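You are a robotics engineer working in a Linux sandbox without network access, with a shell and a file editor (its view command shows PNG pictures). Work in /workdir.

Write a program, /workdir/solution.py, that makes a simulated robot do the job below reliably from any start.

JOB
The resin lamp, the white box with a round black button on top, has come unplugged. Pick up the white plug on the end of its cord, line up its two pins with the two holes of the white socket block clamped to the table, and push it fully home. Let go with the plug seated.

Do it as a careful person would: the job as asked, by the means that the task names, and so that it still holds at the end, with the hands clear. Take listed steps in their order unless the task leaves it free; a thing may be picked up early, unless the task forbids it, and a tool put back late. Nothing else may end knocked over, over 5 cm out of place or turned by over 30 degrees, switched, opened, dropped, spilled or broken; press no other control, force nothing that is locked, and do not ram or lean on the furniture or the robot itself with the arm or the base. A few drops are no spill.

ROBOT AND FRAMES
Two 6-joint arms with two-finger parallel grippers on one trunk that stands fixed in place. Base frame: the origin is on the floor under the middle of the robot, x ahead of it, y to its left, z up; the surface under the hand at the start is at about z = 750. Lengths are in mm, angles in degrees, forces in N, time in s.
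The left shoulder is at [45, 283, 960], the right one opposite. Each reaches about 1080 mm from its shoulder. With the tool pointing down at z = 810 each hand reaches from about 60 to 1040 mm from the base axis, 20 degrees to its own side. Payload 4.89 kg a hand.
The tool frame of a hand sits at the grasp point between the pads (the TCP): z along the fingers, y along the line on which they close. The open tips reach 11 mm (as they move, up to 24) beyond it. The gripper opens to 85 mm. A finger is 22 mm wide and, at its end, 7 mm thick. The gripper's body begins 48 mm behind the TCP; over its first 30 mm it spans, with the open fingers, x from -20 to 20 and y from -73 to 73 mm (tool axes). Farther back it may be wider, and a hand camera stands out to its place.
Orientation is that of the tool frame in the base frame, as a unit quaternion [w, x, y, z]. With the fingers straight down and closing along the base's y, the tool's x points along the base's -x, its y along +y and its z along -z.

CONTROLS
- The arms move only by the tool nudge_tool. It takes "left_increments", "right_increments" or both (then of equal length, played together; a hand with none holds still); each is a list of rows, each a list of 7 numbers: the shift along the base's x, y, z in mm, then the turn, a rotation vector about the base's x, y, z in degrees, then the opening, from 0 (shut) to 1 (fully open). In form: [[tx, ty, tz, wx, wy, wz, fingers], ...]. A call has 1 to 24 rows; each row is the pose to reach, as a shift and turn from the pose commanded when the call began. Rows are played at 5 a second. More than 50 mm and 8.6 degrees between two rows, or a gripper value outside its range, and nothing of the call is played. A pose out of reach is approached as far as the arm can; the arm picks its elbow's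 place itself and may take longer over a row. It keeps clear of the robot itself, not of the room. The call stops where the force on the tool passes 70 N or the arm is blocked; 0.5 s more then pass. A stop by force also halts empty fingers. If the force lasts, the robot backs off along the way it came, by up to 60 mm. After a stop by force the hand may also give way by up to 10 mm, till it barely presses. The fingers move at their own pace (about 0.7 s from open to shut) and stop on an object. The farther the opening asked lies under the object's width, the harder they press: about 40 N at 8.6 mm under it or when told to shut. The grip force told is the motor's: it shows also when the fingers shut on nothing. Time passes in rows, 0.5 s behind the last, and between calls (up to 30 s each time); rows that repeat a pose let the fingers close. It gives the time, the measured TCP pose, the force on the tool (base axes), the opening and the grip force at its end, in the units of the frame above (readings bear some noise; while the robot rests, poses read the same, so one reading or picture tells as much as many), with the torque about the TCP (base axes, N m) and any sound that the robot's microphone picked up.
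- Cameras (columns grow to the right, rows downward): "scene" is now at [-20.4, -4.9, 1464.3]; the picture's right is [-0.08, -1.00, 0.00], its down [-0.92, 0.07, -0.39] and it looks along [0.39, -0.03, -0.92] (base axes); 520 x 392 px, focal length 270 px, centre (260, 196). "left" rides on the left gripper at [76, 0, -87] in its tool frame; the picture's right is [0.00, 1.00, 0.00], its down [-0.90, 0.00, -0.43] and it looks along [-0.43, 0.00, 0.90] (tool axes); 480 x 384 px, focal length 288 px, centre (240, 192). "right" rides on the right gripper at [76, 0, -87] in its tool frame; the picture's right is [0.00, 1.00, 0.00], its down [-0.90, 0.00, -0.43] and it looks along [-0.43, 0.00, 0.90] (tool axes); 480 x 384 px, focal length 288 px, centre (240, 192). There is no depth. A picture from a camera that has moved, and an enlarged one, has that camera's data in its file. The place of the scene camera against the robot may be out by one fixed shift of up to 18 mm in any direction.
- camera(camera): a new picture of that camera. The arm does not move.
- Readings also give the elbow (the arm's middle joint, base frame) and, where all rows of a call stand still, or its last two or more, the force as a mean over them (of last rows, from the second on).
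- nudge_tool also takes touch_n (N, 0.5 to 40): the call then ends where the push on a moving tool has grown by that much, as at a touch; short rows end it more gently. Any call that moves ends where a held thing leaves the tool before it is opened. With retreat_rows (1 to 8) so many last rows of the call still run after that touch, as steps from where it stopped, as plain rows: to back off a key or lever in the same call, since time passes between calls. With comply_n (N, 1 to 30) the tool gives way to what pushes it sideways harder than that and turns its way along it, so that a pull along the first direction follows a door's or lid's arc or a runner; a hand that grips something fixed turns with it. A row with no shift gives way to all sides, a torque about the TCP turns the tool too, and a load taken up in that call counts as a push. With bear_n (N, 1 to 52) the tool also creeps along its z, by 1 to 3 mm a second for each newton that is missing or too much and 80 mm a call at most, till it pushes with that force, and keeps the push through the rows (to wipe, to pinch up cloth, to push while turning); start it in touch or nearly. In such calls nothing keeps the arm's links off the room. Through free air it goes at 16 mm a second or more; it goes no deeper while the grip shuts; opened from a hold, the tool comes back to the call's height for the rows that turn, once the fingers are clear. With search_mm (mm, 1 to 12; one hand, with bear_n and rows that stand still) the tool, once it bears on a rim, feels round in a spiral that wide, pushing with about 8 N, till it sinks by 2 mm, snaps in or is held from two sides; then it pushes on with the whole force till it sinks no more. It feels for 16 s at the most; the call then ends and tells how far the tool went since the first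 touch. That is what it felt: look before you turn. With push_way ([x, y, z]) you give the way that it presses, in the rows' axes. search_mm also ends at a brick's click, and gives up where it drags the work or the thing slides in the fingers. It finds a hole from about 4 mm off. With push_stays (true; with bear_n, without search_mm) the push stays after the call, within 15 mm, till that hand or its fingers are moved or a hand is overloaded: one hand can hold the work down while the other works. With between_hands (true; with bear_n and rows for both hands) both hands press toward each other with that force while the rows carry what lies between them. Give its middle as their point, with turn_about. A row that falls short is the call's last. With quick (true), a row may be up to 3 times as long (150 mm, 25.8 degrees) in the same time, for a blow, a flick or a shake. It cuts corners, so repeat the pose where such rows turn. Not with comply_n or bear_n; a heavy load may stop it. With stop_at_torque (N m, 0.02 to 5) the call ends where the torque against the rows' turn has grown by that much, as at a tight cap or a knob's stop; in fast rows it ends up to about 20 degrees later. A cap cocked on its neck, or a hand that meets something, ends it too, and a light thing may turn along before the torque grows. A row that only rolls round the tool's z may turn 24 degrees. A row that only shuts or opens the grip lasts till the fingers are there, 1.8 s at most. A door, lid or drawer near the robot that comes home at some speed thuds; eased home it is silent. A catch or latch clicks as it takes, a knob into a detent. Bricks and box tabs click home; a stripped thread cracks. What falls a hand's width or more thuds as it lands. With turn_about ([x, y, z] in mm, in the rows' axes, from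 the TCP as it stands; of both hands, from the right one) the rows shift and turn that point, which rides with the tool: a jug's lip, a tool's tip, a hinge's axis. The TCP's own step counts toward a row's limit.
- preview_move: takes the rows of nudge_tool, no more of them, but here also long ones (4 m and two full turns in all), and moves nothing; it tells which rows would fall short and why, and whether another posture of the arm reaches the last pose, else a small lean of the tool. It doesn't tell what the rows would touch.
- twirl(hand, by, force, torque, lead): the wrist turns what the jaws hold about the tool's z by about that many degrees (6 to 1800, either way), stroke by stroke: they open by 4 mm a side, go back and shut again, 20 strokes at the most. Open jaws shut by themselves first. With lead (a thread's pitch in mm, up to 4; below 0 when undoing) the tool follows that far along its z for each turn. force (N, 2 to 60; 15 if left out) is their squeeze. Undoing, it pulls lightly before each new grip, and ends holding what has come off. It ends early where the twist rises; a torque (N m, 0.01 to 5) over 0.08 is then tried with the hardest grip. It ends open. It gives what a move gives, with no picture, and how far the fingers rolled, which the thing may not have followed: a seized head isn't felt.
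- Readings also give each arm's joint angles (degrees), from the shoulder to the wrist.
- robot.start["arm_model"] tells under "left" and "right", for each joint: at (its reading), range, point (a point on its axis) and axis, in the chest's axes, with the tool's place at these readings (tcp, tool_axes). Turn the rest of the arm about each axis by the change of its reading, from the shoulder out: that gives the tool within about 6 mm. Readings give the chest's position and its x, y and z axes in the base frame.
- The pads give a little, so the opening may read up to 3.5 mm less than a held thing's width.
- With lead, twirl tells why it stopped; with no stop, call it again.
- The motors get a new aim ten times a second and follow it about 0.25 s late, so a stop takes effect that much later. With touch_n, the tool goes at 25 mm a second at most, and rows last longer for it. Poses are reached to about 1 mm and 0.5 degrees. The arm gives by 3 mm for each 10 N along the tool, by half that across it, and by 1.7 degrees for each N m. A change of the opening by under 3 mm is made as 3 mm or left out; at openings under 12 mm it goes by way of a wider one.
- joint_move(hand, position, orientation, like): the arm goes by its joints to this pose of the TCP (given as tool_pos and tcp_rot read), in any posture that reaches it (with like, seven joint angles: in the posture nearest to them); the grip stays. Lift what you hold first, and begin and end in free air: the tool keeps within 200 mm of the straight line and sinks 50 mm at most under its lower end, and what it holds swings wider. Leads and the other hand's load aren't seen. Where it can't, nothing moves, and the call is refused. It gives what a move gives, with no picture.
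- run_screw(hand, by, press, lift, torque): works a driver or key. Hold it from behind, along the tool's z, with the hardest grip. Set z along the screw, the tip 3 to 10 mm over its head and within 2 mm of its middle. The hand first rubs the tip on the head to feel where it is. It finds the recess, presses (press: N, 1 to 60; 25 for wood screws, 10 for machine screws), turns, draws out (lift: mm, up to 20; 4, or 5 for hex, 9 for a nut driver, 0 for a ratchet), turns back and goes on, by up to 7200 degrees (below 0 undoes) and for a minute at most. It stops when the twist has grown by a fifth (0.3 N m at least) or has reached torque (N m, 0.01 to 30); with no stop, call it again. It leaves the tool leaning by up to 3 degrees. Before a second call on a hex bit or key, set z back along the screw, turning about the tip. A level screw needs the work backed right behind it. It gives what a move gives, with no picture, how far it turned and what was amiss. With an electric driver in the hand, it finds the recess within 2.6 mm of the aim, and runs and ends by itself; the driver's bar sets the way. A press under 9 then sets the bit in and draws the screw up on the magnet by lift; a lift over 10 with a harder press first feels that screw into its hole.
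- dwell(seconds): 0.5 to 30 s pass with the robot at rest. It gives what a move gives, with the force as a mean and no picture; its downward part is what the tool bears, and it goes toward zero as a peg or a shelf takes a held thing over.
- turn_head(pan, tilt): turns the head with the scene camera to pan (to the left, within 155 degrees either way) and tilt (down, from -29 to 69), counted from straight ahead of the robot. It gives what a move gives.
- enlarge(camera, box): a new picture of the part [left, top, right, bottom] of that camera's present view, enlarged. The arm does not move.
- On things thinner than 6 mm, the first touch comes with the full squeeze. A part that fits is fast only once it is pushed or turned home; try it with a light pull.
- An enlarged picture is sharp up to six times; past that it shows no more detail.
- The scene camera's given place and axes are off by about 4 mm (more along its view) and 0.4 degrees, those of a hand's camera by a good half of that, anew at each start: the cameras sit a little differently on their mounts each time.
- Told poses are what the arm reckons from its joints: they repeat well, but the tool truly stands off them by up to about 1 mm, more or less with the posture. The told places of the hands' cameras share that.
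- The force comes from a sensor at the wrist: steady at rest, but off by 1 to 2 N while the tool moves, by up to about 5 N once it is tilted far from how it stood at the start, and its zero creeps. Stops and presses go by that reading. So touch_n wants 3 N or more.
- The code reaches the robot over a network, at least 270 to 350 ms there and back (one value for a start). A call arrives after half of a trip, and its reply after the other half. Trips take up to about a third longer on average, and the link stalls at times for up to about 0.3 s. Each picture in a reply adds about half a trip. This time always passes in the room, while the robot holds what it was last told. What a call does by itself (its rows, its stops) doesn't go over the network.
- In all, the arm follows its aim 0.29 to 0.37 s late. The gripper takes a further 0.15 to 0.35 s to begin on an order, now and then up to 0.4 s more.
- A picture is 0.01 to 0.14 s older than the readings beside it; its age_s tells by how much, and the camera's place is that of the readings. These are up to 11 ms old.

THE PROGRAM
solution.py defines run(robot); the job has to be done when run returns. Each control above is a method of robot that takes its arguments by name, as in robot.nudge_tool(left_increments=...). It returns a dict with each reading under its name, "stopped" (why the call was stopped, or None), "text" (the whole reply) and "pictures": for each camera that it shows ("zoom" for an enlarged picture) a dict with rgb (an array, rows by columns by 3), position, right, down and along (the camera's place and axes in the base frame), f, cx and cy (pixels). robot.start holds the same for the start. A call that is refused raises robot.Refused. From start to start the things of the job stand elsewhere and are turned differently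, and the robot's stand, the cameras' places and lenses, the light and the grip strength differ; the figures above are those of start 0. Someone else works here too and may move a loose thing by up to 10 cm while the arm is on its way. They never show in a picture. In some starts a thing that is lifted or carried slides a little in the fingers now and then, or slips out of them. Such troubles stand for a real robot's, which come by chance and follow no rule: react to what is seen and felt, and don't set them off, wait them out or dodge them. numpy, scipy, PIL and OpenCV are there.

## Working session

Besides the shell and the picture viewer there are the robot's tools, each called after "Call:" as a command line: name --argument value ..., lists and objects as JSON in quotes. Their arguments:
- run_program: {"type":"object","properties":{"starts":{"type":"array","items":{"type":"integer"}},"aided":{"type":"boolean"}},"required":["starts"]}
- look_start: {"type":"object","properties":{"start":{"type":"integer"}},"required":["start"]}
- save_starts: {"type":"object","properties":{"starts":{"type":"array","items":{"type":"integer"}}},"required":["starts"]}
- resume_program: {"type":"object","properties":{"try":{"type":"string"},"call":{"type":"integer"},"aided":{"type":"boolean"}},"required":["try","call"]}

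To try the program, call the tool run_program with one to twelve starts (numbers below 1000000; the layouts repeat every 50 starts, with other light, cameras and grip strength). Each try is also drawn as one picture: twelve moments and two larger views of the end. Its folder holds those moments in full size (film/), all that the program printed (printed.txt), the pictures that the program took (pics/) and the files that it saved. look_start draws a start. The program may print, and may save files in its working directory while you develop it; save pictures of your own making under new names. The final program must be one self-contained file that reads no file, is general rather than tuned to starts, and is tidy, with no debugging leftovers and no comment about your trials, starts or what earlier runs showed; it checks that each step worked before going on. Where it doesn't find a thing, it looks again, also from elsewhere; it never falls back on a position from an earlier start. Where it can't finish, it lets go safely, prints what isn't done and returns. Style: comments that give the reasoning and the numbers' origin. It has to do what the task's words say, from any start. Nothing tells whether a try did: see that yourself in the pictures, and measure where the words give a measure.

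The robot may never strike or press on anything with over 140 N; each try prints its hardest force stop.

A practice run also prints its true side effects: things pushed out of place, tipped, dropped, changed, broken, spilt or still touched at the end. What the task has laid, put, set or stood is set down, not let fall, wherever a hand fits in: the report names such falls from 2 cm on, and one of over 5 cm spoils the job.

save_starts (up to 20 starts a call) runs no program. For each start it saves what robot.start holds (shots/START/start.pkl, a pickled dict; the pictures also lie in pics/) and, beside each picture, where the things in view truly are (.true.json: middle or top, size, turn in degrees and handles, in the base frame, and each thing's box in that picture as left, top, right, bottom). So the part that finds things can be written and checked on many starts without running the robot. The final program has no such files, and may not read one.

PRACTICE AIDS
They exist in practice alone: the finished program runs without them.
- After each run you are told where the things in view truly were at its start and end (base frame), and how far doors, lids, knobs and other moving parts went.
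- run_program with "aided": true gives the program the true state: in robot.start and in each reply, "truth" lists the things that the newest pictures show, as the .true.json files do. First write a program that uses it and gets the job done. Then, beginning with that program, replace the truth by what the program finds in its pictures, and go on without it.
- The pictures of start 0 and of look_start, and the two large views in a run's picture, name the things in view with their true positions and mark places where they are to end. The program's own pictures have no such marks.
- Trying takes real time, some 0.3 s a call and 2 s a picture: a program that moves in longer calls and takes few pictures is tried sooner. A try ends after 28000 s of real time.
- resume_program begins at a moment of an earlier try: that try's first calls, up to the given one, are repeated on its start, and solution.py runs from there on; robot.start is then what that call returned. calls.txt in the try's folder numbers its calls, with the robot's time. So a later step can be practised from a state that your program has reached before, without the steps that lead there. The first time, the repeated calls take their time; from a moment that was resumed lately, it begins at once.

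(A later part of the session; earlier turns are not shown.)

Call:
run_program --starts '[219,319,204,207,224,211]'

```text
start 219: the program ran to its end; ended at 204 s after 112 calls; force stops 0; side effects: none; picture: runs/025_start219/film.png
truly, at the start (base frame, mm): resin lamp plug middle [498.0, 34.0, 767.0], turned 120.0 degrees; socket middle [305.0, 110.0, 782.0], turned 90.0 degrees; rinsing cup middle [675.0, -222.0, 788.0], turned 90.0 degrees; clay roller crank middle [634.0, 243.0, 874.0], turned to 0.0 degrees (shut 0.0, open 360.0); resin pot lid middle [528.0, -259.0, 779.0], turned 90.0 degrees; back roller middle [606.0, 195.0, 855.0], turned to 0.0 degrees (shut 0.0, open 360.0); resin pot middle [528.0, -259.0, 765.0], turned 90.0 degrees; green paint pot lid middle [551.0, -319.0, 779.0], turned 90.0 degrees; yellow clay ball middle [634.0, -300.0, 763.0]; resin lamp drawer middle [442.0, -140.0, 774.0], slid to 0.0 (shut 0.0, open 100.0); resin lamp middle [405.0, -140.0, 795.0], turned 90.0 degrees; green paint pot middle [551.0, -319.0, 765.0], turned 90.0 degrees; sponge middle [615.0, 15.0, 766.0]; clay disc middle [740.0, -270.0, 754.0], turned 90.0 degrees; blue paint pot lid middle [522.0, -388.0, 779.0], turned 90.0 degrees; clay disc middle [740.0, -340.0, 754.0], turned 90.0 degrees
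truly, at the end (base frame, mm): resin lamp plug middle [305.0, 110.0, 796.0], turned -90.0 degrees; socket middle [305.0, 110.0, 782.0], turned 90.0 degrees; resin lamp cord middle [303.0, 32.0, 796.0]; paint brush middle [376.0, -534.0, 837.0], turned 90.0 degrees; paint brush middle [334.0, -549.0, 838.0], turned 91.0 degrees; paint brush middle [341.0, -506.0, 837.0], turned 90.0 degrees; ball modelling tool middle [538.0, -634.0, 825.0], turned 116.0 degrees; cone modelling tool middle [547.0, -627.0, 826.0], turned 129.0 degrees; brush cup middle [350.0, -530.0, 795.0], turned 90.0 degrees; resin lamp middle [405.0, -140.0, 795.0], turned 90.0 degrees; glass tool jar middle [540.0, -639.0, 809.0], turned 111.0 degrees; resin lamp drawer middle [442.0, -140.0, 774.0], slid to 0.0 (shut 0.0, open 100.0); yellow paint pot lid middle [535.0, -500.0, 779.0], turned 90.0 degrees; short white cord middle [418.0, -705.0, 751.0]; small paint pot lid middle [455.0, -728.0, 760.0], turned 90.0 degrees; white cord middle [405.0, -717.0, 751.0]
truly, parts that move: clay roller crank turns from 0 (shut) to 360 (open) degrees: 0 at the start, 0 to 0 on the way, 0 at the end; back roller turns from 0 (shut) to 360 (open) degrees: 0 at the start, 0 to 0 on the way, 0 at the end; resin lamp drawer slides from 0 (shut) to 100 (open) mm: 0 at the start, 0 to 0 on the way, 0 at the end; banding wheel plate turns from 0 (shut) to 360 (open) degrees: -0 at the start, -0 to -0 on the way, -0 at the end; resin lamp button slides from 0 (shut) to 2 (open) mm: -0 at the start, -0 to -0 on the way, -0 at the end
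The plug is home.

start 319: the program ran to its end; ended at 217 s after 118 calls; force stops 0; side effects: none; picture: runs/025_start319/film.png
truly, at the start (base frame, mm): resin lamp plug middle [498.0, 34.0, 767.0], turned 120.0 degrees; socket middle [305.0, 110.0, 782.0], turned 90.0 degrees; clay roller crank middle [634.0, 243.0, 874.0], turned to 0.0 degrees (shut 0.0, open 360.0); back roller middle [606.0, 195.0, 855.0], turned to 0.0 degrees (shut 0.0, open 360.0); resin lamp button middle [440.0, -90.0, 843.0], slid to -0.0 (shut 0.0, open 2.0); resin pot lid middle [528.0, -259.0, 779.0], turned 90.0 degrees; rinsing cup middle [675.0, -222.0, 788.0], turned 90.0 degrees; green paint pot lid middle [551.0, -319.0, 779.0], turned 90.0 degrees; resin lamp middle [405.0, -140.0, 795.0], turned 90.0 degrees; resin lamp drawer middle [442.0, -140.0, 774.0], slid to 0.0 (shut 0.0, open 100.0); green paint pot middle [551.0, -319.0, 765.0], turned 90.0 degrees; yellow clay ball middle [634.0, -300.0, 763.0]; blue paint pot lid middle [522.0, -388.0, 779.0], turned 90.0 degrees; blue paint pot middle [522.0, -388.0, 765.0], turned 90.0 degrees; sponge middle [615.0, 15.0, 766.0]; clay disc middle [739.0, -271.0, 754.0], turned 90.0 degrees
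truly, at the end (base frame, mm): resin lamp plug middle [305.0, 110.0, 795.0], turned -90.0 degrees; socket middle [305.0, 110.0, 782.0], turned 90.0 degrees; resin lamp cord middle [302.0, 32.0, 795.0]; paint brush middle [376.0, -535.0, 837.0], turned 90.0 degrees; paint brush middle [334.0, -550.0, 838.0], turned 91.0 degrees; paint brush middle [341.0, -506.0, 837.0], turned 90.0 degrees; resin lamp button middle [440.0, -90.0, 843.0], slid to -0.0 (shut 0.0, open 2.0); ball modelling tool middle [537.0, -634.0, 825.0], turned 116.0 degrees; cone modelling tool middle [547.0, -627.0, 826.0], turned 129.0 degrees; brush cup middle [350.0, -530.0, 795.0], turned 90.0 degrees; resin lamp middle [405.0, -140.0, 795.0], turned 90.0 degrees; glass tool jar middle [540.0, -639.0, 809.0], turned 111.0 degrees; resin lamp drawer middle [442.0, -140.0, 774.0], slid to 0.0 (shut 0.0, open 100.0); yellow paint pot lid middle [535.0, -500.0, 779.0], turned 90.0 degrees; short white cord middle [417.0, -705.0, 751.0]; small paint pot lid middle [454.0, -729.0, 760.0], turned 90.0 degrees
truly, parts that move: clay roller crank turns from 0 (shut) to 360 (open) degrees: 0 at the start, 0 to 0 on the way, 0 at the end; back roller turns from 0 (shut) to 360 (open) degrees: 0 at the start, 0 to 0 on the way, 0 at the end; resin lamp button slides from 0 (shut) to 2 (open) mm: -0 at the start, -0 to -0 on the way, -0 at the end; resin lamp drawer slides from 0 (shut) to 100 (open) mm: 0 at the start, 0 to 0 on the way, 0 at the end; banding wheel plate turns from 0 (shut) to 360 (open) degrees: -0 at the start, -0 to -0 on the way, -0 at the end
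The plug is home.

start 204: the program ran to its end; ended at 131 s after 75 calls; force stops 0; side effects: none; picture: runs/025_start204/film.png
truly, at the start (base frame, mm): resin lamp plug middle [418.0, 38.0, 772.0], turned 172.0 degrees; socket middle [355.0, 110.0, 782.0], turned 90.0 degrees; resin lamp button middle [490.0, -90.0, 843.0], slid to -0.0 (shut 0.0, open 2.0); resin lamp middle [455.0, -140.0, 795.0], turned 90.0 degrees; sponge middle [665.0, 15.0, 766.0]; resin lamp drawer middle [492.0, -140.0, 774.0], slid to 0.0 (shut 0.0, open 100.0); back roller middle [656.0, 195.0, 855.0], turned to 0.0 degrees (shut 0.0, open 360.0); clay roller crank middle [684.0, 243.0, 874.0], turned to 0.0 degrees (shut 0.0, open 360.0); resin lamp cord middle [403.0, 43.0, 765.0]; resin pot lid middle [578.0, -259.0, 779.0], turned 90.0 degrees; rinsing cup middle [725.0, -222.0, 788.0], turned 90.0 degrees; resin pot middle [578.0, -259.0, 765.0], turned 90.0 degrees; pink polymer clay slab middle [790.0, 20.0, 754.0], turned 96.0 degrees; green paint pot lid middle [601.0, -319.0, 779.0], turned 90.0 degrees; green paint pot middle [601.0, -319.0, 765.0], turned 90.0 degrees; yellow clay ball middle [684.0, -300.0, 763.0]
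truly, at the end (base frame, mm): resin lamp plug middle [355.0, 110.0, 796.0], turned 90.0 degrees; socket middle [355.0, 110.0, 782.0], turned 90.0 degrees; resin lamp cord middle [400.0, 47.0, 768.0]; resin lamp button middle [490.0, -90.0, 843.0], slid to -0.0 (shut 0.0, open 2.0); paint brush middle [384.0, -550.0, 838.0], turned 91.0 degrees; paint brush middle [426.0, -535.0, 837.0], turned 90.0 degrees; paint brush middle [391.0, -506.0, 837.0], turned 90.0 degrees; resin lamp middle [455.0, -140.0, 795.0], turned 90.0 degrees; brush cup middle [400.0, -530.0, 795.0], turned 90.0 degrees; resin lamp drawer middle [492.0, -140.0, 774.0], slid to 0.0 (shut 0.0, open 100.0); ball modelling tool middle [587.0, -634.0, 825.0], turned 116.0 degrees; glass tool jar middle [590.0, -639.0, 809.0], turned 111.0 degrees; magenta clay pendant middle [381.0, -705.0, 755.0], turned 108.0 degrees; toothpick middle [345.0, -685.0, 751.0], turned 88.0 degrees; short white cord middle [467.0, -705.0, 751.0]; scoop modelling tool middle [336.0, -718.0, 754.0], turned 86.0 degrees
truly, parts that move: resin lamp button slides from 0 (shut) to 2 (open) mm: -0 at the start, -0 to -0 on the way, -0 at the end; resin lamp drawer slides from 0 (shut) to 100 (open) mm: 0 at the start, 0 to 0 on the way, 0 at the end; back roller turns from 0 (shut) to 360 (open) degrees: 0 at the start, 0 to 0 on the way, 0 at the end; clay roller crank turns from 0 (shut) to 360 (open) degrees: 0 at the start, 0 to 0 on the way, 0 at the end; banding wheel plate turns from 0 (shut) to 360 (open) degrees: -0 at the start, -0 to -0 on the way, -0 at the end
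The plug is home.

start 207: the program ran to its end; ended at 158 s after 97 calls; force stops 0; side effects: none; picture: runs/025_start207/film.png
truly, at the start (base frame, mm): resin lamp plug middle [417.0, -49.0, 771.0], turned 41.0 degrees; socket middle [305.0, 10.0, 782.0], turned 90.0 degrees; clay roller crank middle [634.0, 143.0, 874.0], turned to 0.0 degrees (shut 0.0, open 360.0); back roller middle [606.0, 95.0, 855.0], turned to 0.0 degrees (shut 0.0, open 360.0); rinsing cup middle [675.0, -322.0, 788.0], turned 90.0 degrees; resin pot lid middle [528.0, -359.0, 779.0], turned 90.0 degrees; yellow clay ball middle [634.0, -400.0, 763.0]; green paint pot lid middle [551.0, -419.0, 779.0], turned 90.0 degrees; resin lamp button middle [440.0, -190.0, 843.0], slid to -0.0 (shut 0.0, open 2.0); clay disc middle [740.0, -370.0, 754.0], turned 90.0 degrees; green paint pot middle [551.0, -419.0, 765.0], turned 90.0 degrees; clay disc middle [740.0, -440.0, 754.0], turned 90.0 degrees; blue paint pot lid middle [522.0, -488.0, 779.0], turned 90.0 degrees; resin lamp middle [405.0, -240.0, 795.0], turned 90.0 degrees; blue paint pot middle [522.0, -488.0, 765.0], turned 90.0 degrees; red paint pot lid middle [562.0, -542.0, 779.0], turned 90.0 degrees
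truly, at the end (base frame, mm): resin lamp plug middle [305.0, 10.0, 796.0], turned 90.0 degrees; socket middle [305.0, 10.0, 782.0], turned 90.0 degrees; resin lamp cord middle [376.0, -38.0, 783.0]; paint brush middle [376.0, -634.0, 837.0], turned 90.0 degrees; paint brush middle [341.0, -606.0, 837.0], turned 90.0 degrees; paint brush middle [334.0, -649.0, 838.0], turned 91.0 degrees; resin lamp button middle [440.0, -190.0, 843.0], slid to -0.0 (shut 0.0, open 2.0); brush cup middle [350.0, -630.0, 795.0], turned 90.0 degrees; resin lamp middle [405.0, -240.0, 795.0], turned 90.0 degrees; banding wheel plate middle [385.0, -465.0, 800.0], turned to -0.0 degrees (shut 0.0, open 360.0); ball modelling tool middle [538.0, -734.0, 825.0], turned 116.0 degrees; cone modelling tool middle [547.0, -727.0, 826.0], turned 129.0 degrees; yellow paint pot lid middle [535.0, -600.0, 779.0], turned 90.0 degrees; glass tool jar middle [540.0, -739.0, 809.0], turned 111.0 degrees; blue paint pot lid middle [522.0, -488.0, 779.0], turned 90.0 degrees; yellow paint pot middle [535.0, -600.0, 765.0], turned 90.0 degrees
truly, parts that move: clay roller crank turns from 0 (shut) to 360 (open) degrees: 0 at the start, 0 to 0 on the way, 0 at the end; back roller turns from 0 (shut) to 360 (open) degrees: 0 at the start, 0 to 0 on the way, 0 at the end; resin lamp button slides from 0 (shut) to 2 (open) mm: -0 at the start, -0 to -0 on the way, -0 at the end; banding wheel plate turns from 0 (shut) to 360 (open) degrees: -0 at the start, -0 to -0 on the way, -0 at the end; resin lamp drawer slides from 0 (shut) to 100 (open) mm: 0 at the start, 0 to 0 on the way, 0 at the end
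The plug is home.

start 224: the program ran to its end; ended at 155 s after 74 calls; force stops 0; side effects: none; picture: runs/025_start224/film.png
truly, at the start (base frame, mm): resin lamp plug middle [489.0, -165.0, 770.0], turned -34.0 degrees; socket middle [255.0, 60.0, 782.0], turned 90.0 degrees; clay roller crank middle [584.0, 193.0, 874.0], turned to 0.0 degrees (shut 0.0, open 360.0); back roller middle [556.0, 145.0, 855.0], turned to 0.0 degrees (shut 0.0, open 360.0); rinsing cup middle [625.0, -272.0, 788.0], turned 90.0 degrees; resin pot lid middle [478.0, -309.0, 779.0], turned 90.0 degrees; green paint pot lid middle [501.0, -369.0, 779.0], turned 90.0 degrees; resin lamp button middle [390.0, -140.0, 843.0], slid to -0.0 (shut 0.0, open 2.0); yellow clay ball middle [584.0, -350.0, 763.0]; green paint pot middle [501.0, -369.0, 765.0], turned 90.0 degrees; sponge middle [565.0, -35.0, 766.0]; resin lamp middle [355.0, -190.0, 795.0], turned 90.0 degrees; resin lamp drawer middle [392.0, -190.0, 774.0], slid to 0.0 (shut 0.0, open 100.0); blue paint pot lid middle [472.0, -438.0, 779.0], turned 90.0 degrees; pink polymer clay slab middle [690.0, -30.0, 754.0], turned 96.0 degrees; clay disc middle [689.0, -321.0, 754.0], turned 90.0 degrees
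truly, at the end (base frame, mm): resin lamp plug middle [255.0, 60.0, 796.0], turned 90.0 degrees; socket middle [255.0, 60.0, 782.0], turned 90.0 degrees; resin lamp cord middle [311.0, -1.0, 783.0]; paint brush middle [326.0, -585.0, 837.0], turned 90.0 degrees; paint brush middle [284.0, -600.0, 838.0], turned 91.0 degrees; paint brush middle [291.0, -556.0, 837.0], turned 90.0 degrees; resin lamp button middle [390.0, -140.0, 843.0], slid to -0.0 (shut 0.0, open 2.0); ball modelling tool middle [487.0, -684.0, 825.0], turned 116.0 degrees; glass tool jar middle [490.0, -689.0, 809.0], turned 111.0 degrees; brush cup middle [300.0, -580.0, 795.0], turned 90.0 degrees; yellow paint pot lid middle [485.0, -550.0, 779.0], turned 90.0 degrees; resin lamp middle [355.0, -190.0, 795.0], turned 90.0 degrees; back roller middle [556.0, 145.0, 855.0], turned to 0.0 degrees (shut 0.0, open 360.0); yellow paint pot middle [485.0, -550.0, 765.0], turned 90.0 degrees; red paint pot lid middle [512.0, -492.0, 779.0], turned 90.0 degrees; banding wheel plate middle [335.0, -415.0, 800.0], turned to -0.0 degrees (shut 0.0, open 360.0)
truly, parts that move: clay roller crank turns from 0 (shut) to 360 (open) degrees: 0 at the start, 0 to 0 on the way, 0 at the end; back roller turns from 0 (shut) to 360 (open) degrees: 0 at the start, 0 to 0 on the way, 0 at the end; resin lamp button slides from 0 (shut) to 2 (open) mm: -0 at the start, -0 to -0 on the way, -0 at the end; resin lamp drawer slides from 0 (shut) to 100 (open) mm: 0 at the start, 0 to 0 on the way, 0 at the end; banding wheel plate turns from 0 (shut) to 360 (open) degrees: -0 at the start, -0 to -0 on the way, -0 at the end
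The plug is home.

start 211: the program ran to its end; ended at 158 s after 84 calls; force stops 0; side effects: none; picture: runs/025_start211/film.png
truly, at the start (base frame, mm): resin lamp plug middle [395.0, 39.0, 771.0], turned 173.0 degrees; socket middle [255.0, 10.0, 782.0], turned 90.0 degrees; clay roller crank middle [584.0, 143.0, 874.0], turned to 0.0 degrees (shut 0.0, open 360.0); back roller middle [556.0, 95.0, 855.0], turned to 0.0 degrees (shut 0.0, open 360.0); sponge middle [565.0, -85.0, 766.0]; rinsing cup middle [625.0, -322.0, 788.0], turned 90.0 degrees; resin lamp middle [355.0, -240.0, 795.0], turned 90.0 degrees; resin lamp drawer middle [392.0, -240.0, 774.0], slid to 0.0 (shut 0.0, open 100.0); resin pot lid middle [478.0, -359.0, 779.0], turned 90.0 degrees; pink polymer clay slab middle [690.0, -80.0, 754.0], turned 96.0 degrees; resin pot middle [478.0, -359.0, 765.0], turned 90.0 degrees; yellow clay ball middle [584.0, -400.0, 763.0]; green paint pot lid middle [501.0, -419.0, 779.0], turned 90.0 degrees; clay disc middle [689.0, -371.0, 754.0], turned 90.0 degrees; green paint pot middle [501.0, -419.0, 765.0], turned 90.0 degrees; resin lamp cord middle [354.0, -13.0, 779.0]
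truly, at the end (base frame, mm): resin lamp plug middle [255.0, 10.0, 796.0], turned 90.0 degrees; socket middle [255.0, 10.0, 782.0], turned 90.0 degrees; resin lamp cord middle [332.0, -19.0, 784.0]; paint brush middle [326.0, -635.0, 837.0], turned 90.0 degrees; paint brush middle [291.0, -606.0, 837.0], turned 90.0 degrees; paint brush middle [284.0, -650.0, 838.0], turned 91.0 degrees; resin lamp middle [360.0, -227.0, 795.0], turned 85.0 degrees; cone modelling tool middle [497.0, -727.0, 826.0], turned 129.0 degrees; ball modelling tool middle [487.0, -734.0, 825.0], turned 116.0 degrees; yellow paint pot lid middle [485.0, -600.0, 779.0], turned 90.0 degrees; brush cup middle [300.0, -630.0, 795.0], turned 90.0 degrees; resin lamp drawer middle [397.0, -230.0, 774.0], slid to 0.0 (shut 0.0, open 100.0); banding wheel plate middle [335.0, -465.0, 800.0], turned to -0.0 degrees (shut 0.0, open 360.0); red paint pot lid middle [512.0, -542.0, 779.0], turned 90.0 degrees; glass tool jar middle [490.0, -739.0, 809.0], turned 111.0 degrees; yellow paint pot middle [485.0, -600.0, 765.0], turned 90.0 degrees
truly, parts that move: clay roller crank turns from 0 (shut) to 360 (open) degrees: 0 at the start, 0 to 0 on the way, 0 at the end; back roller turns from 0 (shut) to 360 (open) degrees: 0 at the start, 0 to 0 on the way, 0 at the end; resin lamp drawer slides from 0 (shut) to 100 (open) mm: 0 at the start, 0 to 0 on the way, 0 at the end; banding wheel plate turns from 0 (shut) to 360 (open) degrees: -0 at the start, -0 to -0 on the way, -0 at the end; resin lamp button slides from 0 (shut) to 2 (open) mm: -0 at the start, -0 to -0 on the way, -0 at the end
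The plug is home.
```

```bash
cd /workdir && cat build.sh && ./build.sh && wc -l solution.py && grep -n -i "DEV\b\|trial\|start [0-9]\|open(\|pickle\|\.json\|truth\|np.load\|imwrite\|\.save(" solution.py; grep -c "leant\|blocked" runs/025_*/trace.txt; ls runs | tail -12
```

```text
#!/bin/sh
# ./build.sh        -> final program;  ./build.sh dev/trace.py -> with the development trace
cd /workdir && python - src/*.py "$@" <<'PY'
import sys
open('solution.py','w').write('\n\n\n'.join(open(f).read().strip('\n') for f in sys.argv[1:])+'\n')
PY
python -m py_compile solution.py && wc -l solution.py
1363 solution.py
1363 solution.py
runs/025_start204/trace.txt:0
runs/025_start207/trace.txt:0
runs/025_start211/trace.txt:0
runs/025_start219/trace.txt:0
runs/025_start224/trace.txt:0
runs/025_start319/trace.txt:0
024_start205
024_start210
024_start216
024_start218
024_start219
024_start269
025_start204
025_start207
025_start211
025_start219
025_start224
025_start319
```

```bash
cd /workdir && sed -n 1,480p solution.py
```

```text
"""Plug the resin lamp's plug into the socket block.

The left hand finds the socket and the plug, picks the plug up, carries it low
over the table and pushes it home. The right hand is a second pair of eyes: it
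looks at the plug and the holes from the side. Places are found by fitting the
things' outlines to the edges in the pictures. Each step is checked by sight or
feel; after a slip or a snag the job starts over with a new look for the plug.
Lengths are in mm, angles in degrees, forces in N.
"""
import functools
import heapq
import itertools
from collections import namedtuple

import cv2
import numpy as np
from scipy import ndimage
from scipy.spatial import KDTree
from scipy.spatial.transform import Rotation

X, Y, Z = np.eye(3)
TABLE_Z = 750.0                      # from the task sheet

# The plug, measured in close-ups. Its frame lies in the middle of the body:
# x along the line of the pins, the cord leaves at -y, the pins point to -z.
BODY = np.array([18.0, 20.0, 12.0])  # half sizes
ROUNDING = 6.2
SLEEVE_RADIUS = 5.4                  # the strain relief round the cord
CORD_END = np.array([0.0, -34.0, 2.0])
PIN_X, PIN_RADIUS, PIN_LENGTH = 9.5, 2.4, 19.0

# The socket, measured likewise. Its frame lies between the holes, on the face:
# y along the holes, x toward the block's short end, which faces the table.
RING_RADIUS, HOLE_RADIUS = 24.85, 2.86
FACE_HEIGHT = 43.0
SOCKET_BOXES = (((-41, -41, -43), (41, 41, 0)),      # face plate
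                ((-65, -49, -43), (45, 49, -9)))     # block under it

DOWN = np.diag([-1.0, 1.0, -1.0])    # fingers down, closing along the base's y


# ---------------------------------------------------------------- geometry

def turn(vector):
    """Rotation matrix (or matrices) of a rotation vector in degrees."""
    return Rotation.from_rotvec(vector, degrees=True).as_matrix()


def turn_vector(matrix):
    return Rotation.from_matrix(matrix).as_rotvec(degrees=True)


def unit(vectors):
    return vectors / np.maximum(np.linalg.norm(vectors, axis=-1, keepdims=True), 1e-9)


def heading(vector):
    return np.degrees(np.arctan2(vector[1], vector[0]))


def uprighting(direction):
    """The shortest turn, as a rotation vector, that makes a direction point straight up."""
    return unit(np.cross(direction, Z)) * np.degrees(np.arccos(np.clip(direction[2], -1, 1)))


def wrap(angle):
    return (angle + 180) % 360 - 180


def grid(*axes):
    """All combinations of the axes' values, one to a row."""
    return np.stack(np.meshgrid(*axes, indexing="ij"), -1).reshape(-1, len(axes)).astype(float)


def circle(radius, count):
    angle = np.linspace(0, 2 * np.pi, count, endpoint=False)
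    return radius * np.stack([np.cos(angle), np.sin(angle), 0 * angle], 1)


def box_points(low, high, step):
    """Points on the surface of a box, no farther apart than step."""
    points = grid(*[np.linspace(a, b, int(np.ceil((b - a) / step)) + 1) for a, b in zip(low, high)])
    return points[(np.isclose(points, low) | np.isclose(points, high)).any(1)]


class Pose(namedtuple("Pose", "p R")):
    """A frame: its place p and the matrix R of its axes."""

    def __call__(self, points):
        return np.asarray(points) @ self.R.T + self.p

    def __matmul__(self, other):
        return Pose(self(other.p), self.R @ other.R)

    def inverse(self):
        return Pose(-self.p @ self.R, self.R.T)

    def moved(self, shift, rotation=(0, 0, 0)):
        """Shifted, and turned about its own origin; both in the parent's axes."""
        return Pose(self.p + shift, turn(rotation) @ self.R)

    def gap(self, other):
        """Distance and angle to another pose."""
        return np.linalg.norm(self.p - other.p), np.linalg.norm(turn_vector(self.R @ other.R.T))


def plug_parts():
    """The convex parts of the plug (body, sleeve, two pins) as clouds of corner points."""
    up, round_ = grid(*[np.linspace(0, np.pi / 2, 5)] * 2).T
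    corner = np.stack([np.cos(round_) * np.cos(up), np.sin(round_) * np.cos(up), np.sin(up)], 1)
    body = np.concatenate([sign * (BODY - ROUNDING + ROUNDING * corner)
                           for sign in grid(*[(-1, 1)] * 3)])
    rim = circle(SLEEVE_RADIUS, 20)[:, [0, 2, 1]] + CORD_END
    pin = np.concatenate([circle(radius, 12) - (BODY[2] + length) * Z for radius, length in
                          ((PIN_RADIUS, 0), (PIN_RADIUS, PIN_LENGTH - 2.5), (1.2, PIN_LENGTH))])
    return (np.unique(body.round(3), axis=0), np.concatenate([rim, rim * [1, 0, 1] - BODY * Y]),
            (pin - PIN_X * X, pin + PIN_X * X))


BODY_POINTS, SLEEVE_POINTS, PINS = plug_parts()
PIN_MIDDLE = -(BODY[2] + PIN_LENGTH) * Z      # midway between the two tips
PLUG_POINTS = np.concatenate([box_points(-BODY, BODY, 6), SLEEVE_POINTS[::2], *PINS])
PLUG_BOX = PLUG_POINTS.min(0), PLUG_POINTS.max(0)


# ---------------------------------------------------------------- pictures

class View:
    """One picture with its camera.

    mount is the camera's deviation from its told place, in its own axes (three
    shifts, three angles). Views of one camera share the array, so that a fit
    which improves it improves them all.
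    """

    def __init__(self, picture, mount):
        self.rgb = picture["rgb"]
        axes = np.stack([picture[name] for name in ("right", "down", "along")], 1)
        self.told = Pose(np.array(picture["position"], float), Rotation.from_matrix(axes).as_matrix())
        self.mount = mount
        self.f = picture["f"]
        self.centre = np.array([picture["cx"], picture["cy"]]) - 0.5    # of pixel middles
        self.size = np.array(self.rgb.shape[1::-1])
        # On a log scale an edge is as strong in shadow as in light; the 25 keeps black from being all grain.
        self.log = cv2.GaussianBlur(np.log(self.rgb.astype(np.float32) + 25), (0, 0), 0.9)
        self.grain = float(np.median(np.linalg.norm(self.log[:, 2:] - self.log[:, :-2], axis=2)))
        self.unhidden = np.ones(self.rgb.shape[:2], np.uint8)

    @property
    def camera(self):
        return self.told @ Pose(self.mount[:3], turn(self.mount[3:]))

    def project(self, points):
        camera = self.camera
        seen = (points - camera.p) @ camera.R
        return self.centre + self.f * seen[..., :2] / np.maximum(seen[..., 2:], 1.0)

    def scale(self, points):
        """Pixels per mm at these points."""
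        camera = self.camera
        return self.f / ((points - camera.p) @ camera.R[:, 2])

    def hide(self, frame, boxes):
        """Disregard the pixels that these boxes, grown by 1.5 mm, cover."""
        for low, high in np.array(boxes, float):
            corners = self.project(frame(grid(*zip(low - 1.5, high + 1.5))))
            cv2.fillConvexPoly(self.unhidden, cv2.convexHull(corners.astype(np.int32)), 0)
        return self

    def shows(self, pixels, margin=0):
        inside = np.clip(pixels, margin, self.size - 1 - margin)
        column, row = np.moveaxis(inside.astype(int), -1, 0)
        return (inside == pixels).all(-1) & (self.unhidden[row, column] > 0)

    def plan(self, image, centre, reach, step):
        """The image as seen from above on a level square; rows along x, columns along y."""
        line = np.arange(-reach, reach + step / 2, step)
        points = (grid(line, line, (0,)) + centre).reshape(len(line), len(line), 3)
        pixels = self.project(points)
        return sample(image, pixels), self.shows(pixels), points


def sample(image, pixels):
    return cv2.remap(image, pixels.astype(np.float32), None, cv2.INTER_LINEAR,
                     borderMode=cv2.BORDER_REPLICATE)


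def disc_mean(image, inner, outer):
    """Mean of the image over a ring (radii in pixels) round each pixel."""
    line = np.arange(-int(outer), int(outer) + 1)
    radius = np.hypot(*np.meshgrid(line, line))
    kernel = ((radius >= inner) & (radius <= outer)).astype(np.float32)
    return cv2.filter2D(image.astype(np.float32), -1, kernel / kernel.sum(), borderType=cv2.BORDER_REPLICATE)


def peaks(score, spacing, count):
    """Indices of the highest local maxima, best first."""
    found = np.argwhere((score == ndimage.maximum_filter(score, spacing)) & (score > 0))
    return [tuple(i) for i in found[np.argsort(-score[tuple(found.T)])][:count]]


def whiteness(view):
    """0 on the brown table, which fills most of a picture, 1 on white plastic: twice as bright in blue."""
    blue = view.log[..., 2]
    return np.clip((blue - np.percentile(blue, 45)) / 0.7, 0, 1).astype(np.float32)


def nearest_edges(view, pixels, normals, reach, line):
    """Search along each normal for an edge (or, with line, for a thin dark line).

    Returns its offset in pixels and a weight from 0 (only grain) to 1.
    """
    steps = np.arange(-reach - 2, reach + 3.0)
    across = normals[:, ::-1] * [1, -1]
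    profile = sum(sample(view.log, (pixels + k * across)[:, None] + steps[:, None] * normals[:, None])
                  for k in (-2, 0, 2)) / 3
    if line:
        grey = ndimage.gaussian_filter1d(profile.sum(2), 1.2, axis=1)
        strength = 3 * np.maximum(grey[:, 2:] + grey[:, :-2] - 2 * grey[:, 1:-1], 0)
    else:
        strength = np.linalg.norm(profile[:, 2:] - profile[:, :-2], axis=2)
    before, here, after = strength[:, :-2], strength[:, 1:-1], strength[:, 2:]
    steps = steps[2:-2]
    floor = 3 * view.grain
    # Strength saturates, so that a faint edge nearby can beat a glaring one far off.
    merit = here / (here + floor) * ((here >= before) & (here >= after))
    best = np.argmax(merit * np.exp(-0.5 * (steps / reach) ** 2), axis=1)
    before, here, after, merit = (a[np.arange(len(best)), best] for a in (before, here, after, merit))
    fraction = np.clip(0.5 * (before - after) / (before - 2 * here + after - 1e-9), -0.5, 0.5)
    return steps[best] + fraction, np.clip((merit - 0.2) / 0.4, 0, 1)


FREE = [5, 5, 5, 15, 15, 15]         # spread of a pose that the pictures alone decide
FIXED = [0.01] * 6                   # spread of a pose that is not to change
# Nearly all of a true outline lies on edges; chance edges cover about half of a false one.
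SURE_SUPPORT, GOOD_SUPPORT, POOR_SUPPORT = 0.85, 0.68, 0.55

# Points of a model that should lie on edges, with their normals in the picture.
Outline = namedtuple("Outline", "points normals line")


def outline_of(view, pose, cloud, spacing):
    """Evenly spaced points on the silhouette of a convex part, and that polygon."""
    pixels = view.project(pose(cloud))
    hull = cv2.convexHull(pixels.astype(np.float32), returnPoints=False)[:, 0]
    ring = np.append(hull, hull[0])
    sides = np.diff(pixels[ring], axis=0)
    length = np.append(0, np.cumsum(np.linalg.norm(sides, axis=1)))
    at = np.arange(0.5 * spacing, length[-1], spacing)
    points = np.stack([np.interp(at, length, column) for column in cloud[ring].T], 1)
    normals = unit(sides[np.searchsorted(length, at) - 1])[:, ::-1] * [1, -1]
    return Outline(points, normals, False), pixels[hull]


def visible_part(view, pose, outline, covers=()):
    """The outline less what the picture doesn't show and what lies within 3 pixels of the covering polygons."""
    pixels = view.project(pose(outline.points))
    keep = view.shows(pixels, 4)
    for polygon in covers:
        inward = unit(np.roll(polygon, -1, 0) - polygon)[:, ::-1] * [-1, 1]
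        keep &= (pixels @ inward.T - (polygon * inward).sum(1)).min(1) < -3
    return Outline(outline.points[keep], outline.normals[keep], outline.line)


def fit(outlines_of, pose, views, reaches, pose_spread, mount_spread=None):
    """Move a model until its outlines lie on the pictures' edges.

    reaches (mm) say how far each round searches. pose_spread is what is known
    beforehand (standard deviations of three shifts and three angles); with
    mount_spread the views' common camera mount is fitted too. Returns the pose
    and its support: the share of the outline that lies on edges.
    """
    mount = views[0].mount
    first_pose, first_mount = pose, mount.copy()
    known = 1 / np.concatenate([pose_spread, () if mount_spread is None else mount_spread]) ** 2

    def changed(change):
        if mount_spread is not None:
            mount[:] = first_mount + change[6:]
        return first_pose.moved(change[:3], change[3:6])

    change, support = np.zeros(len(known)), 0.0
    for reach in reaches:
        pose = changed(change)
        matches = []
        for view in views:
            scale = view.scale(pose.p)
            for outline in outlines_of(view, pose):
                if len(outline.points):
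                    pixels = view.project(pose(outline.points))
                    offset, weight = nearest_edges(view, pixels, outline.normals,
                                                   max(2, round(reach * scale)), outline.line)
                    matches.append((view, outline, pixels + offset[:, None] * outline.normals, scale, weight))
        if not matches:
            return pose, 0.0

        def misses(change):
            pose = changed(change)
            return np.concatenate([((view.project(pose(outline.points)) - edge) * outline.normals).sum(1) / scale
                                   for view, outline, edge, scale, _ in matches])

        weight = np.concatenate([match[-1] for match in matches])
        miss = misses(change)
        slope = np.stack([(misses(change + 0.01 * e) - miss) / 0.01 for e in np.eye(len(change))], 1)
        step = np.zeros(len(change))
        for width in (1, 0.5, 0.35, 0.25, 0.25):
            # Stray edges lose their say as the width shrinks. A true edge counts as good
            # to 0.3 mm: it is sharper than that, but neighbours share their errors.
            say = weight / (1 + ((miss + slope @ step) / (width * reach)) ** 2) ** 2 / 0.3 ** 2
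            step = -np.linalg.solve(slope.T @ (slope * say[:, None]) + np.diag(known),
                                    slope.T @ (say * miss) + known * change)
        change = change + step
        support = float(np.mean(weight * (np.abs(miss + slope @ step) < 0.35)))
    return changed(change), support


# ---------------------------------------------------------------- the socket

def socket_outlines(view, pose):
    """The printed ring and the rims of the two holes."""
    found = []
    for points, line in ((circle(RING_RADIUS, 72), True),
                         (circle(HOLE_RADIUS, 16) + PIN_X * Y, False),
                         (circle(HOLE_RADIUS, 16) - PIN_X * Y, False)):
        pixels = view.project(pose(points))
        normals = unit(np.roll(pixels, -1, 0) - np.roll(pixels, 1, 0))[:, ::-1] * [1, -1]
        found.append(visible_part(view, pose, Outline(points, normals, line)))
    return found


def socket_candidates(view):
    """White patches of the block's size in a wide picture, likeliest first."""
    step = 4.0
    white, shown, points = view.plan(whiteness(view), [500, 0, TABLE_Z + FACE_HEIGHT], 700, step)
    white = white * shown
    # The face reaches 41 mm from its middle, the block 65.
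    score = disc_mean(white, 0, 40 / step) - disc_mean(white, 70 / step, 90 / step)
    return [points[i] for i in peaks(score, 15, 6) if score[i] > 0.25]


def find_face(view, guess, reach):
    """The socket's pose to about a millimetre from one close picture, or None."""
    step = 0.5
    grey, shown, points = view.plan(view.log.mean(2), guess, reach + 70, step)
    # How much darker each pixel is than its surroundings, for features up to 9 mm wide.
    dark = cv2.morphologyEx(grey, cv2.MORPH_BLACKHAT, np.ones((19, 19), np.uint8)) * shown
    thin = np.minimum(cv2.morphologyEx(grey, cv2.MORPH_BLACKHAT, np.ones((7, 7), np.uint8)) * shown, 0.08)
    r = RING_RADIUS / step
    ring = disc_mean(thin, r - 1.5, r + 1.5) - np.maximum(disc_mean(thin, r + 4, r + 8),
                                                         disc_mean(thin, r - 8, r - 4))
    ring *= np.linalg.norm(points - guess, axis=2) <= reach
    hole = disc_mean(dark, 0, 2 / step)
    angles = np.arange(0, 180.0, 2)
    around = circle(PIN_X / step, 2 * len(angles))[:, :2]
    best, best_score = None, 0.0
    for index in peaks(ring, 9, 4):
        darkness = ndimage.map_coordinates(hole, (index + around).T, order=1).reshape(2, -1)
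        # The ring is a faint line, a hole nearly black. One hole is enough, as the cord may lie over the other.
        k = np.argmax(darkness.sum(0))
        score = ring[index] * darkness[:, k].sum()
        if ring[index] > 0.008 and darkness[:, k].max() > 0.4 and score > best_score:
            best, best_score = Pose(points[index], turn((angles[k] - 90) * Z)), score
    return best


def short_end_forward(face, views):
    """The socket's pose with x toward the block's short end: the long end is white 55 mm out."""
    strip = grid(np.linspace(50, 60, 4), np.linspace(-40, 40, 17), (-9,))
    poses = face, face.moved(np.zeros(3), 180 * Z)
    return min(poses, key=lambda pose: sum(sample(whiteness(view), view.project(pose(strip))[None]).mean()
                                           for view in views))



def box_distance(points, low, high):
    """Distance of each point from a box; below zero inside."""
    outside = np.maximum(low - points, points - high)
    return np.linalg.norm(np.maximum(outside, 0), axis=-1) + np.minimum(outside.max(-1), 0)


def clearance(socket, points):
    """Distance of each point from the table and the socket block."""
    local = socket.inverse()(points)
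    return np.min([local[..., 2] + FACE_HEIGHT] + [box_distance(local, *box) for box in SOCKET_BOXES], 0)


# ---------------------------------------------------------------- the plug

EDGE_DIRECTIONS = 12                 # 15 degrees apart, as are the turns of the rough search


def plug_outlines(view, pose, parts=(BODY_POINTS, SLEEVE_POINTS)):
    """The silhouettes of the plug's parts, less where they overlap."""
    found = [outline_of(view, pose, cloud, 1.5 * view.scale(pose.p)) for cloud in parts]
    return [visible_part(view, pose, outline, [polygon for other, polygon in found if other is not outline])
            for outline, _ in found]


def body_outline(view, pose):
    return plug_outlines(view, pose, [BODY_POINTS])


def whole_outlines(view, pose):
    """Sleeve, body and pins. Pins that point toward the camera show against the body too."""
    found = plug_outlines(view, pose, [SLEEVE_POINTS, BODY_POINTS, *PINS])
    if pose.inverse()(view.camera.p)[2] < -BODY[2]:
        found[2:] = plug_outlines(view, pose, PINS)
    return found


def held_outlines(view, pose):
    """Body and pins only: a finger may hide the sleeve."""
    return whole_outlines(view, pose)[1:]


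def plug_candidates(view, socket):
    """White lumps of the plug's size in a wide picture from above, likeliest first."""
    step, reach = 3.0, 420.0         # the cord, about 300 mm long, starts 180 mm from the socket
    white, shown, points = view.hide(socket, SOCKET_BOXES).plan(whiteness(view), socket.p - 15 * Z, reach, step)
    white = white * shown
    # The body is 17 mm in radius and has table round it at twice that. Only the darker
    # half of those surroundings counts, since the lamp may be close by.
    radius = np.hypot(*np.mgrid[-12:13, -12:13]) * step
    around = ndimage.percentile_filter(white, 55, footprint=np.abs(radius - 34) < step / 2)
    score = disc_mean(white, 0, 17 / step) - around - 0.5 * disc_mean(white, 28 / step, 40 / step)
    score[np.linalg.norm(points - socket.p, axis=2) > reach] = 0
    return [points[i] for i in peaks(score, 19, 8) if score[i] > 0.1]


def edge_maps(view, pixel):
    """For each edge direction, a map (one cell to pixel pixels) of how clear an edge lies nearby."""
    gx, gy = (cv2.Sobel(view.log, cv2.CV_32F, *order) / 4 for order in ((1, 0), (0, 1)))
    size = tuple((view.size / pixel).astype(int))
    spread = cv2.getStructuringElement(cv2.MORPH_ELLIPSE, (2 * int(pixel) + 1,) * 2)
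    maps = []
    for cos, sin, _ in circle(1, 2 * EDGE_DIRECTIONS)[:EDGE_DIRECTIONS]:
        across = np.linalg.norm(cos * gx + sin * gy, axis=2)
        along = np.linalg.norm(cos * gy - sin * gx, axis=2)
        strength = np.maximum(across - 2 * along - 2 * view.grain, 0).astype(np.float32)
        clear = cv2.dilate(strength / (strength + 12 * view.grain), spread)
        small = cv2.GaussianBlur(cv2.resize(clear, size, interpolation=cv2.INTER_AREA), (0, 0), 1.0)
        maps.append(np.pad(small, 1))
    return np.array(maps)


def body_edges(view, centre, turns):
    """For each of many turns of the body: points on the six straight edges of its silhouette.

    Returns their pixels relative to the centre's, their direction's number and their weight.
    """
    eye = (view.camera.p - centre) @ turns
    inner, along = BODY - ROUNDING, np.linspace(-0.9, 0.9, 4)
    points = []
    for axis, side in itertools.product(np.eye(3), (-1, 1)):
        touch = 0
        for _ in range(3):           # where the plane through the eye touches the rounded edge
            normal = side * unit(np.cross(axis, eye - touch))
            touch = np.sign(normal) * inner + ROUNDING * normal
        points.append(touch[:, None] + along[:, None] * inner * axis)
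    pixels = view.project(np.einsum("nij,enkj->neki", turns, np.array(points)) + centre)
    side = pixels[:, :, -1] - pixels[:, :, 0]
    direction = np.round(np.arctan2(-side[..., 0], side[..., 1]) / np.pi * EDGE_DIRECTIONS).astype(int)
    length = np.linalg.norm(side, axis=2)
    return ((pixels - view.project(centre)).reshape(len(turns), -1, 2),
            np.repeat(direction % EDGE_DIRECTIONS, len(along), 1),
            np.repeat(length / length.sum(1, keepdims=True), len(along), 1) / len(along))


def rough_poses(views, centres, turns, count):
    """Of all these places and turns of the body, the few distinct ones that match the edges best."""
    middle = centres.mean(0)
    score = np.zeros((len(centres), len(turns)))
    for view in views:
        pixel = 1.2 * view.scale(middle)
        maps = edge_maps(view, pixel)
        offsets, direction, weight = body_edges(view, middle, turns)
        for row, centre in zip(score, centres):
            at = (view.project(centre) + offsets * (view.scale(centre) / view.scale(middle))) / pixel + 1
            u, v = (np.clip(at[..., k].astype(int), 0, maps.shape[2 - k] - 1) for k in (0, 1))
            row += (maps[direction, v, u] * weight).sum(1)
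```

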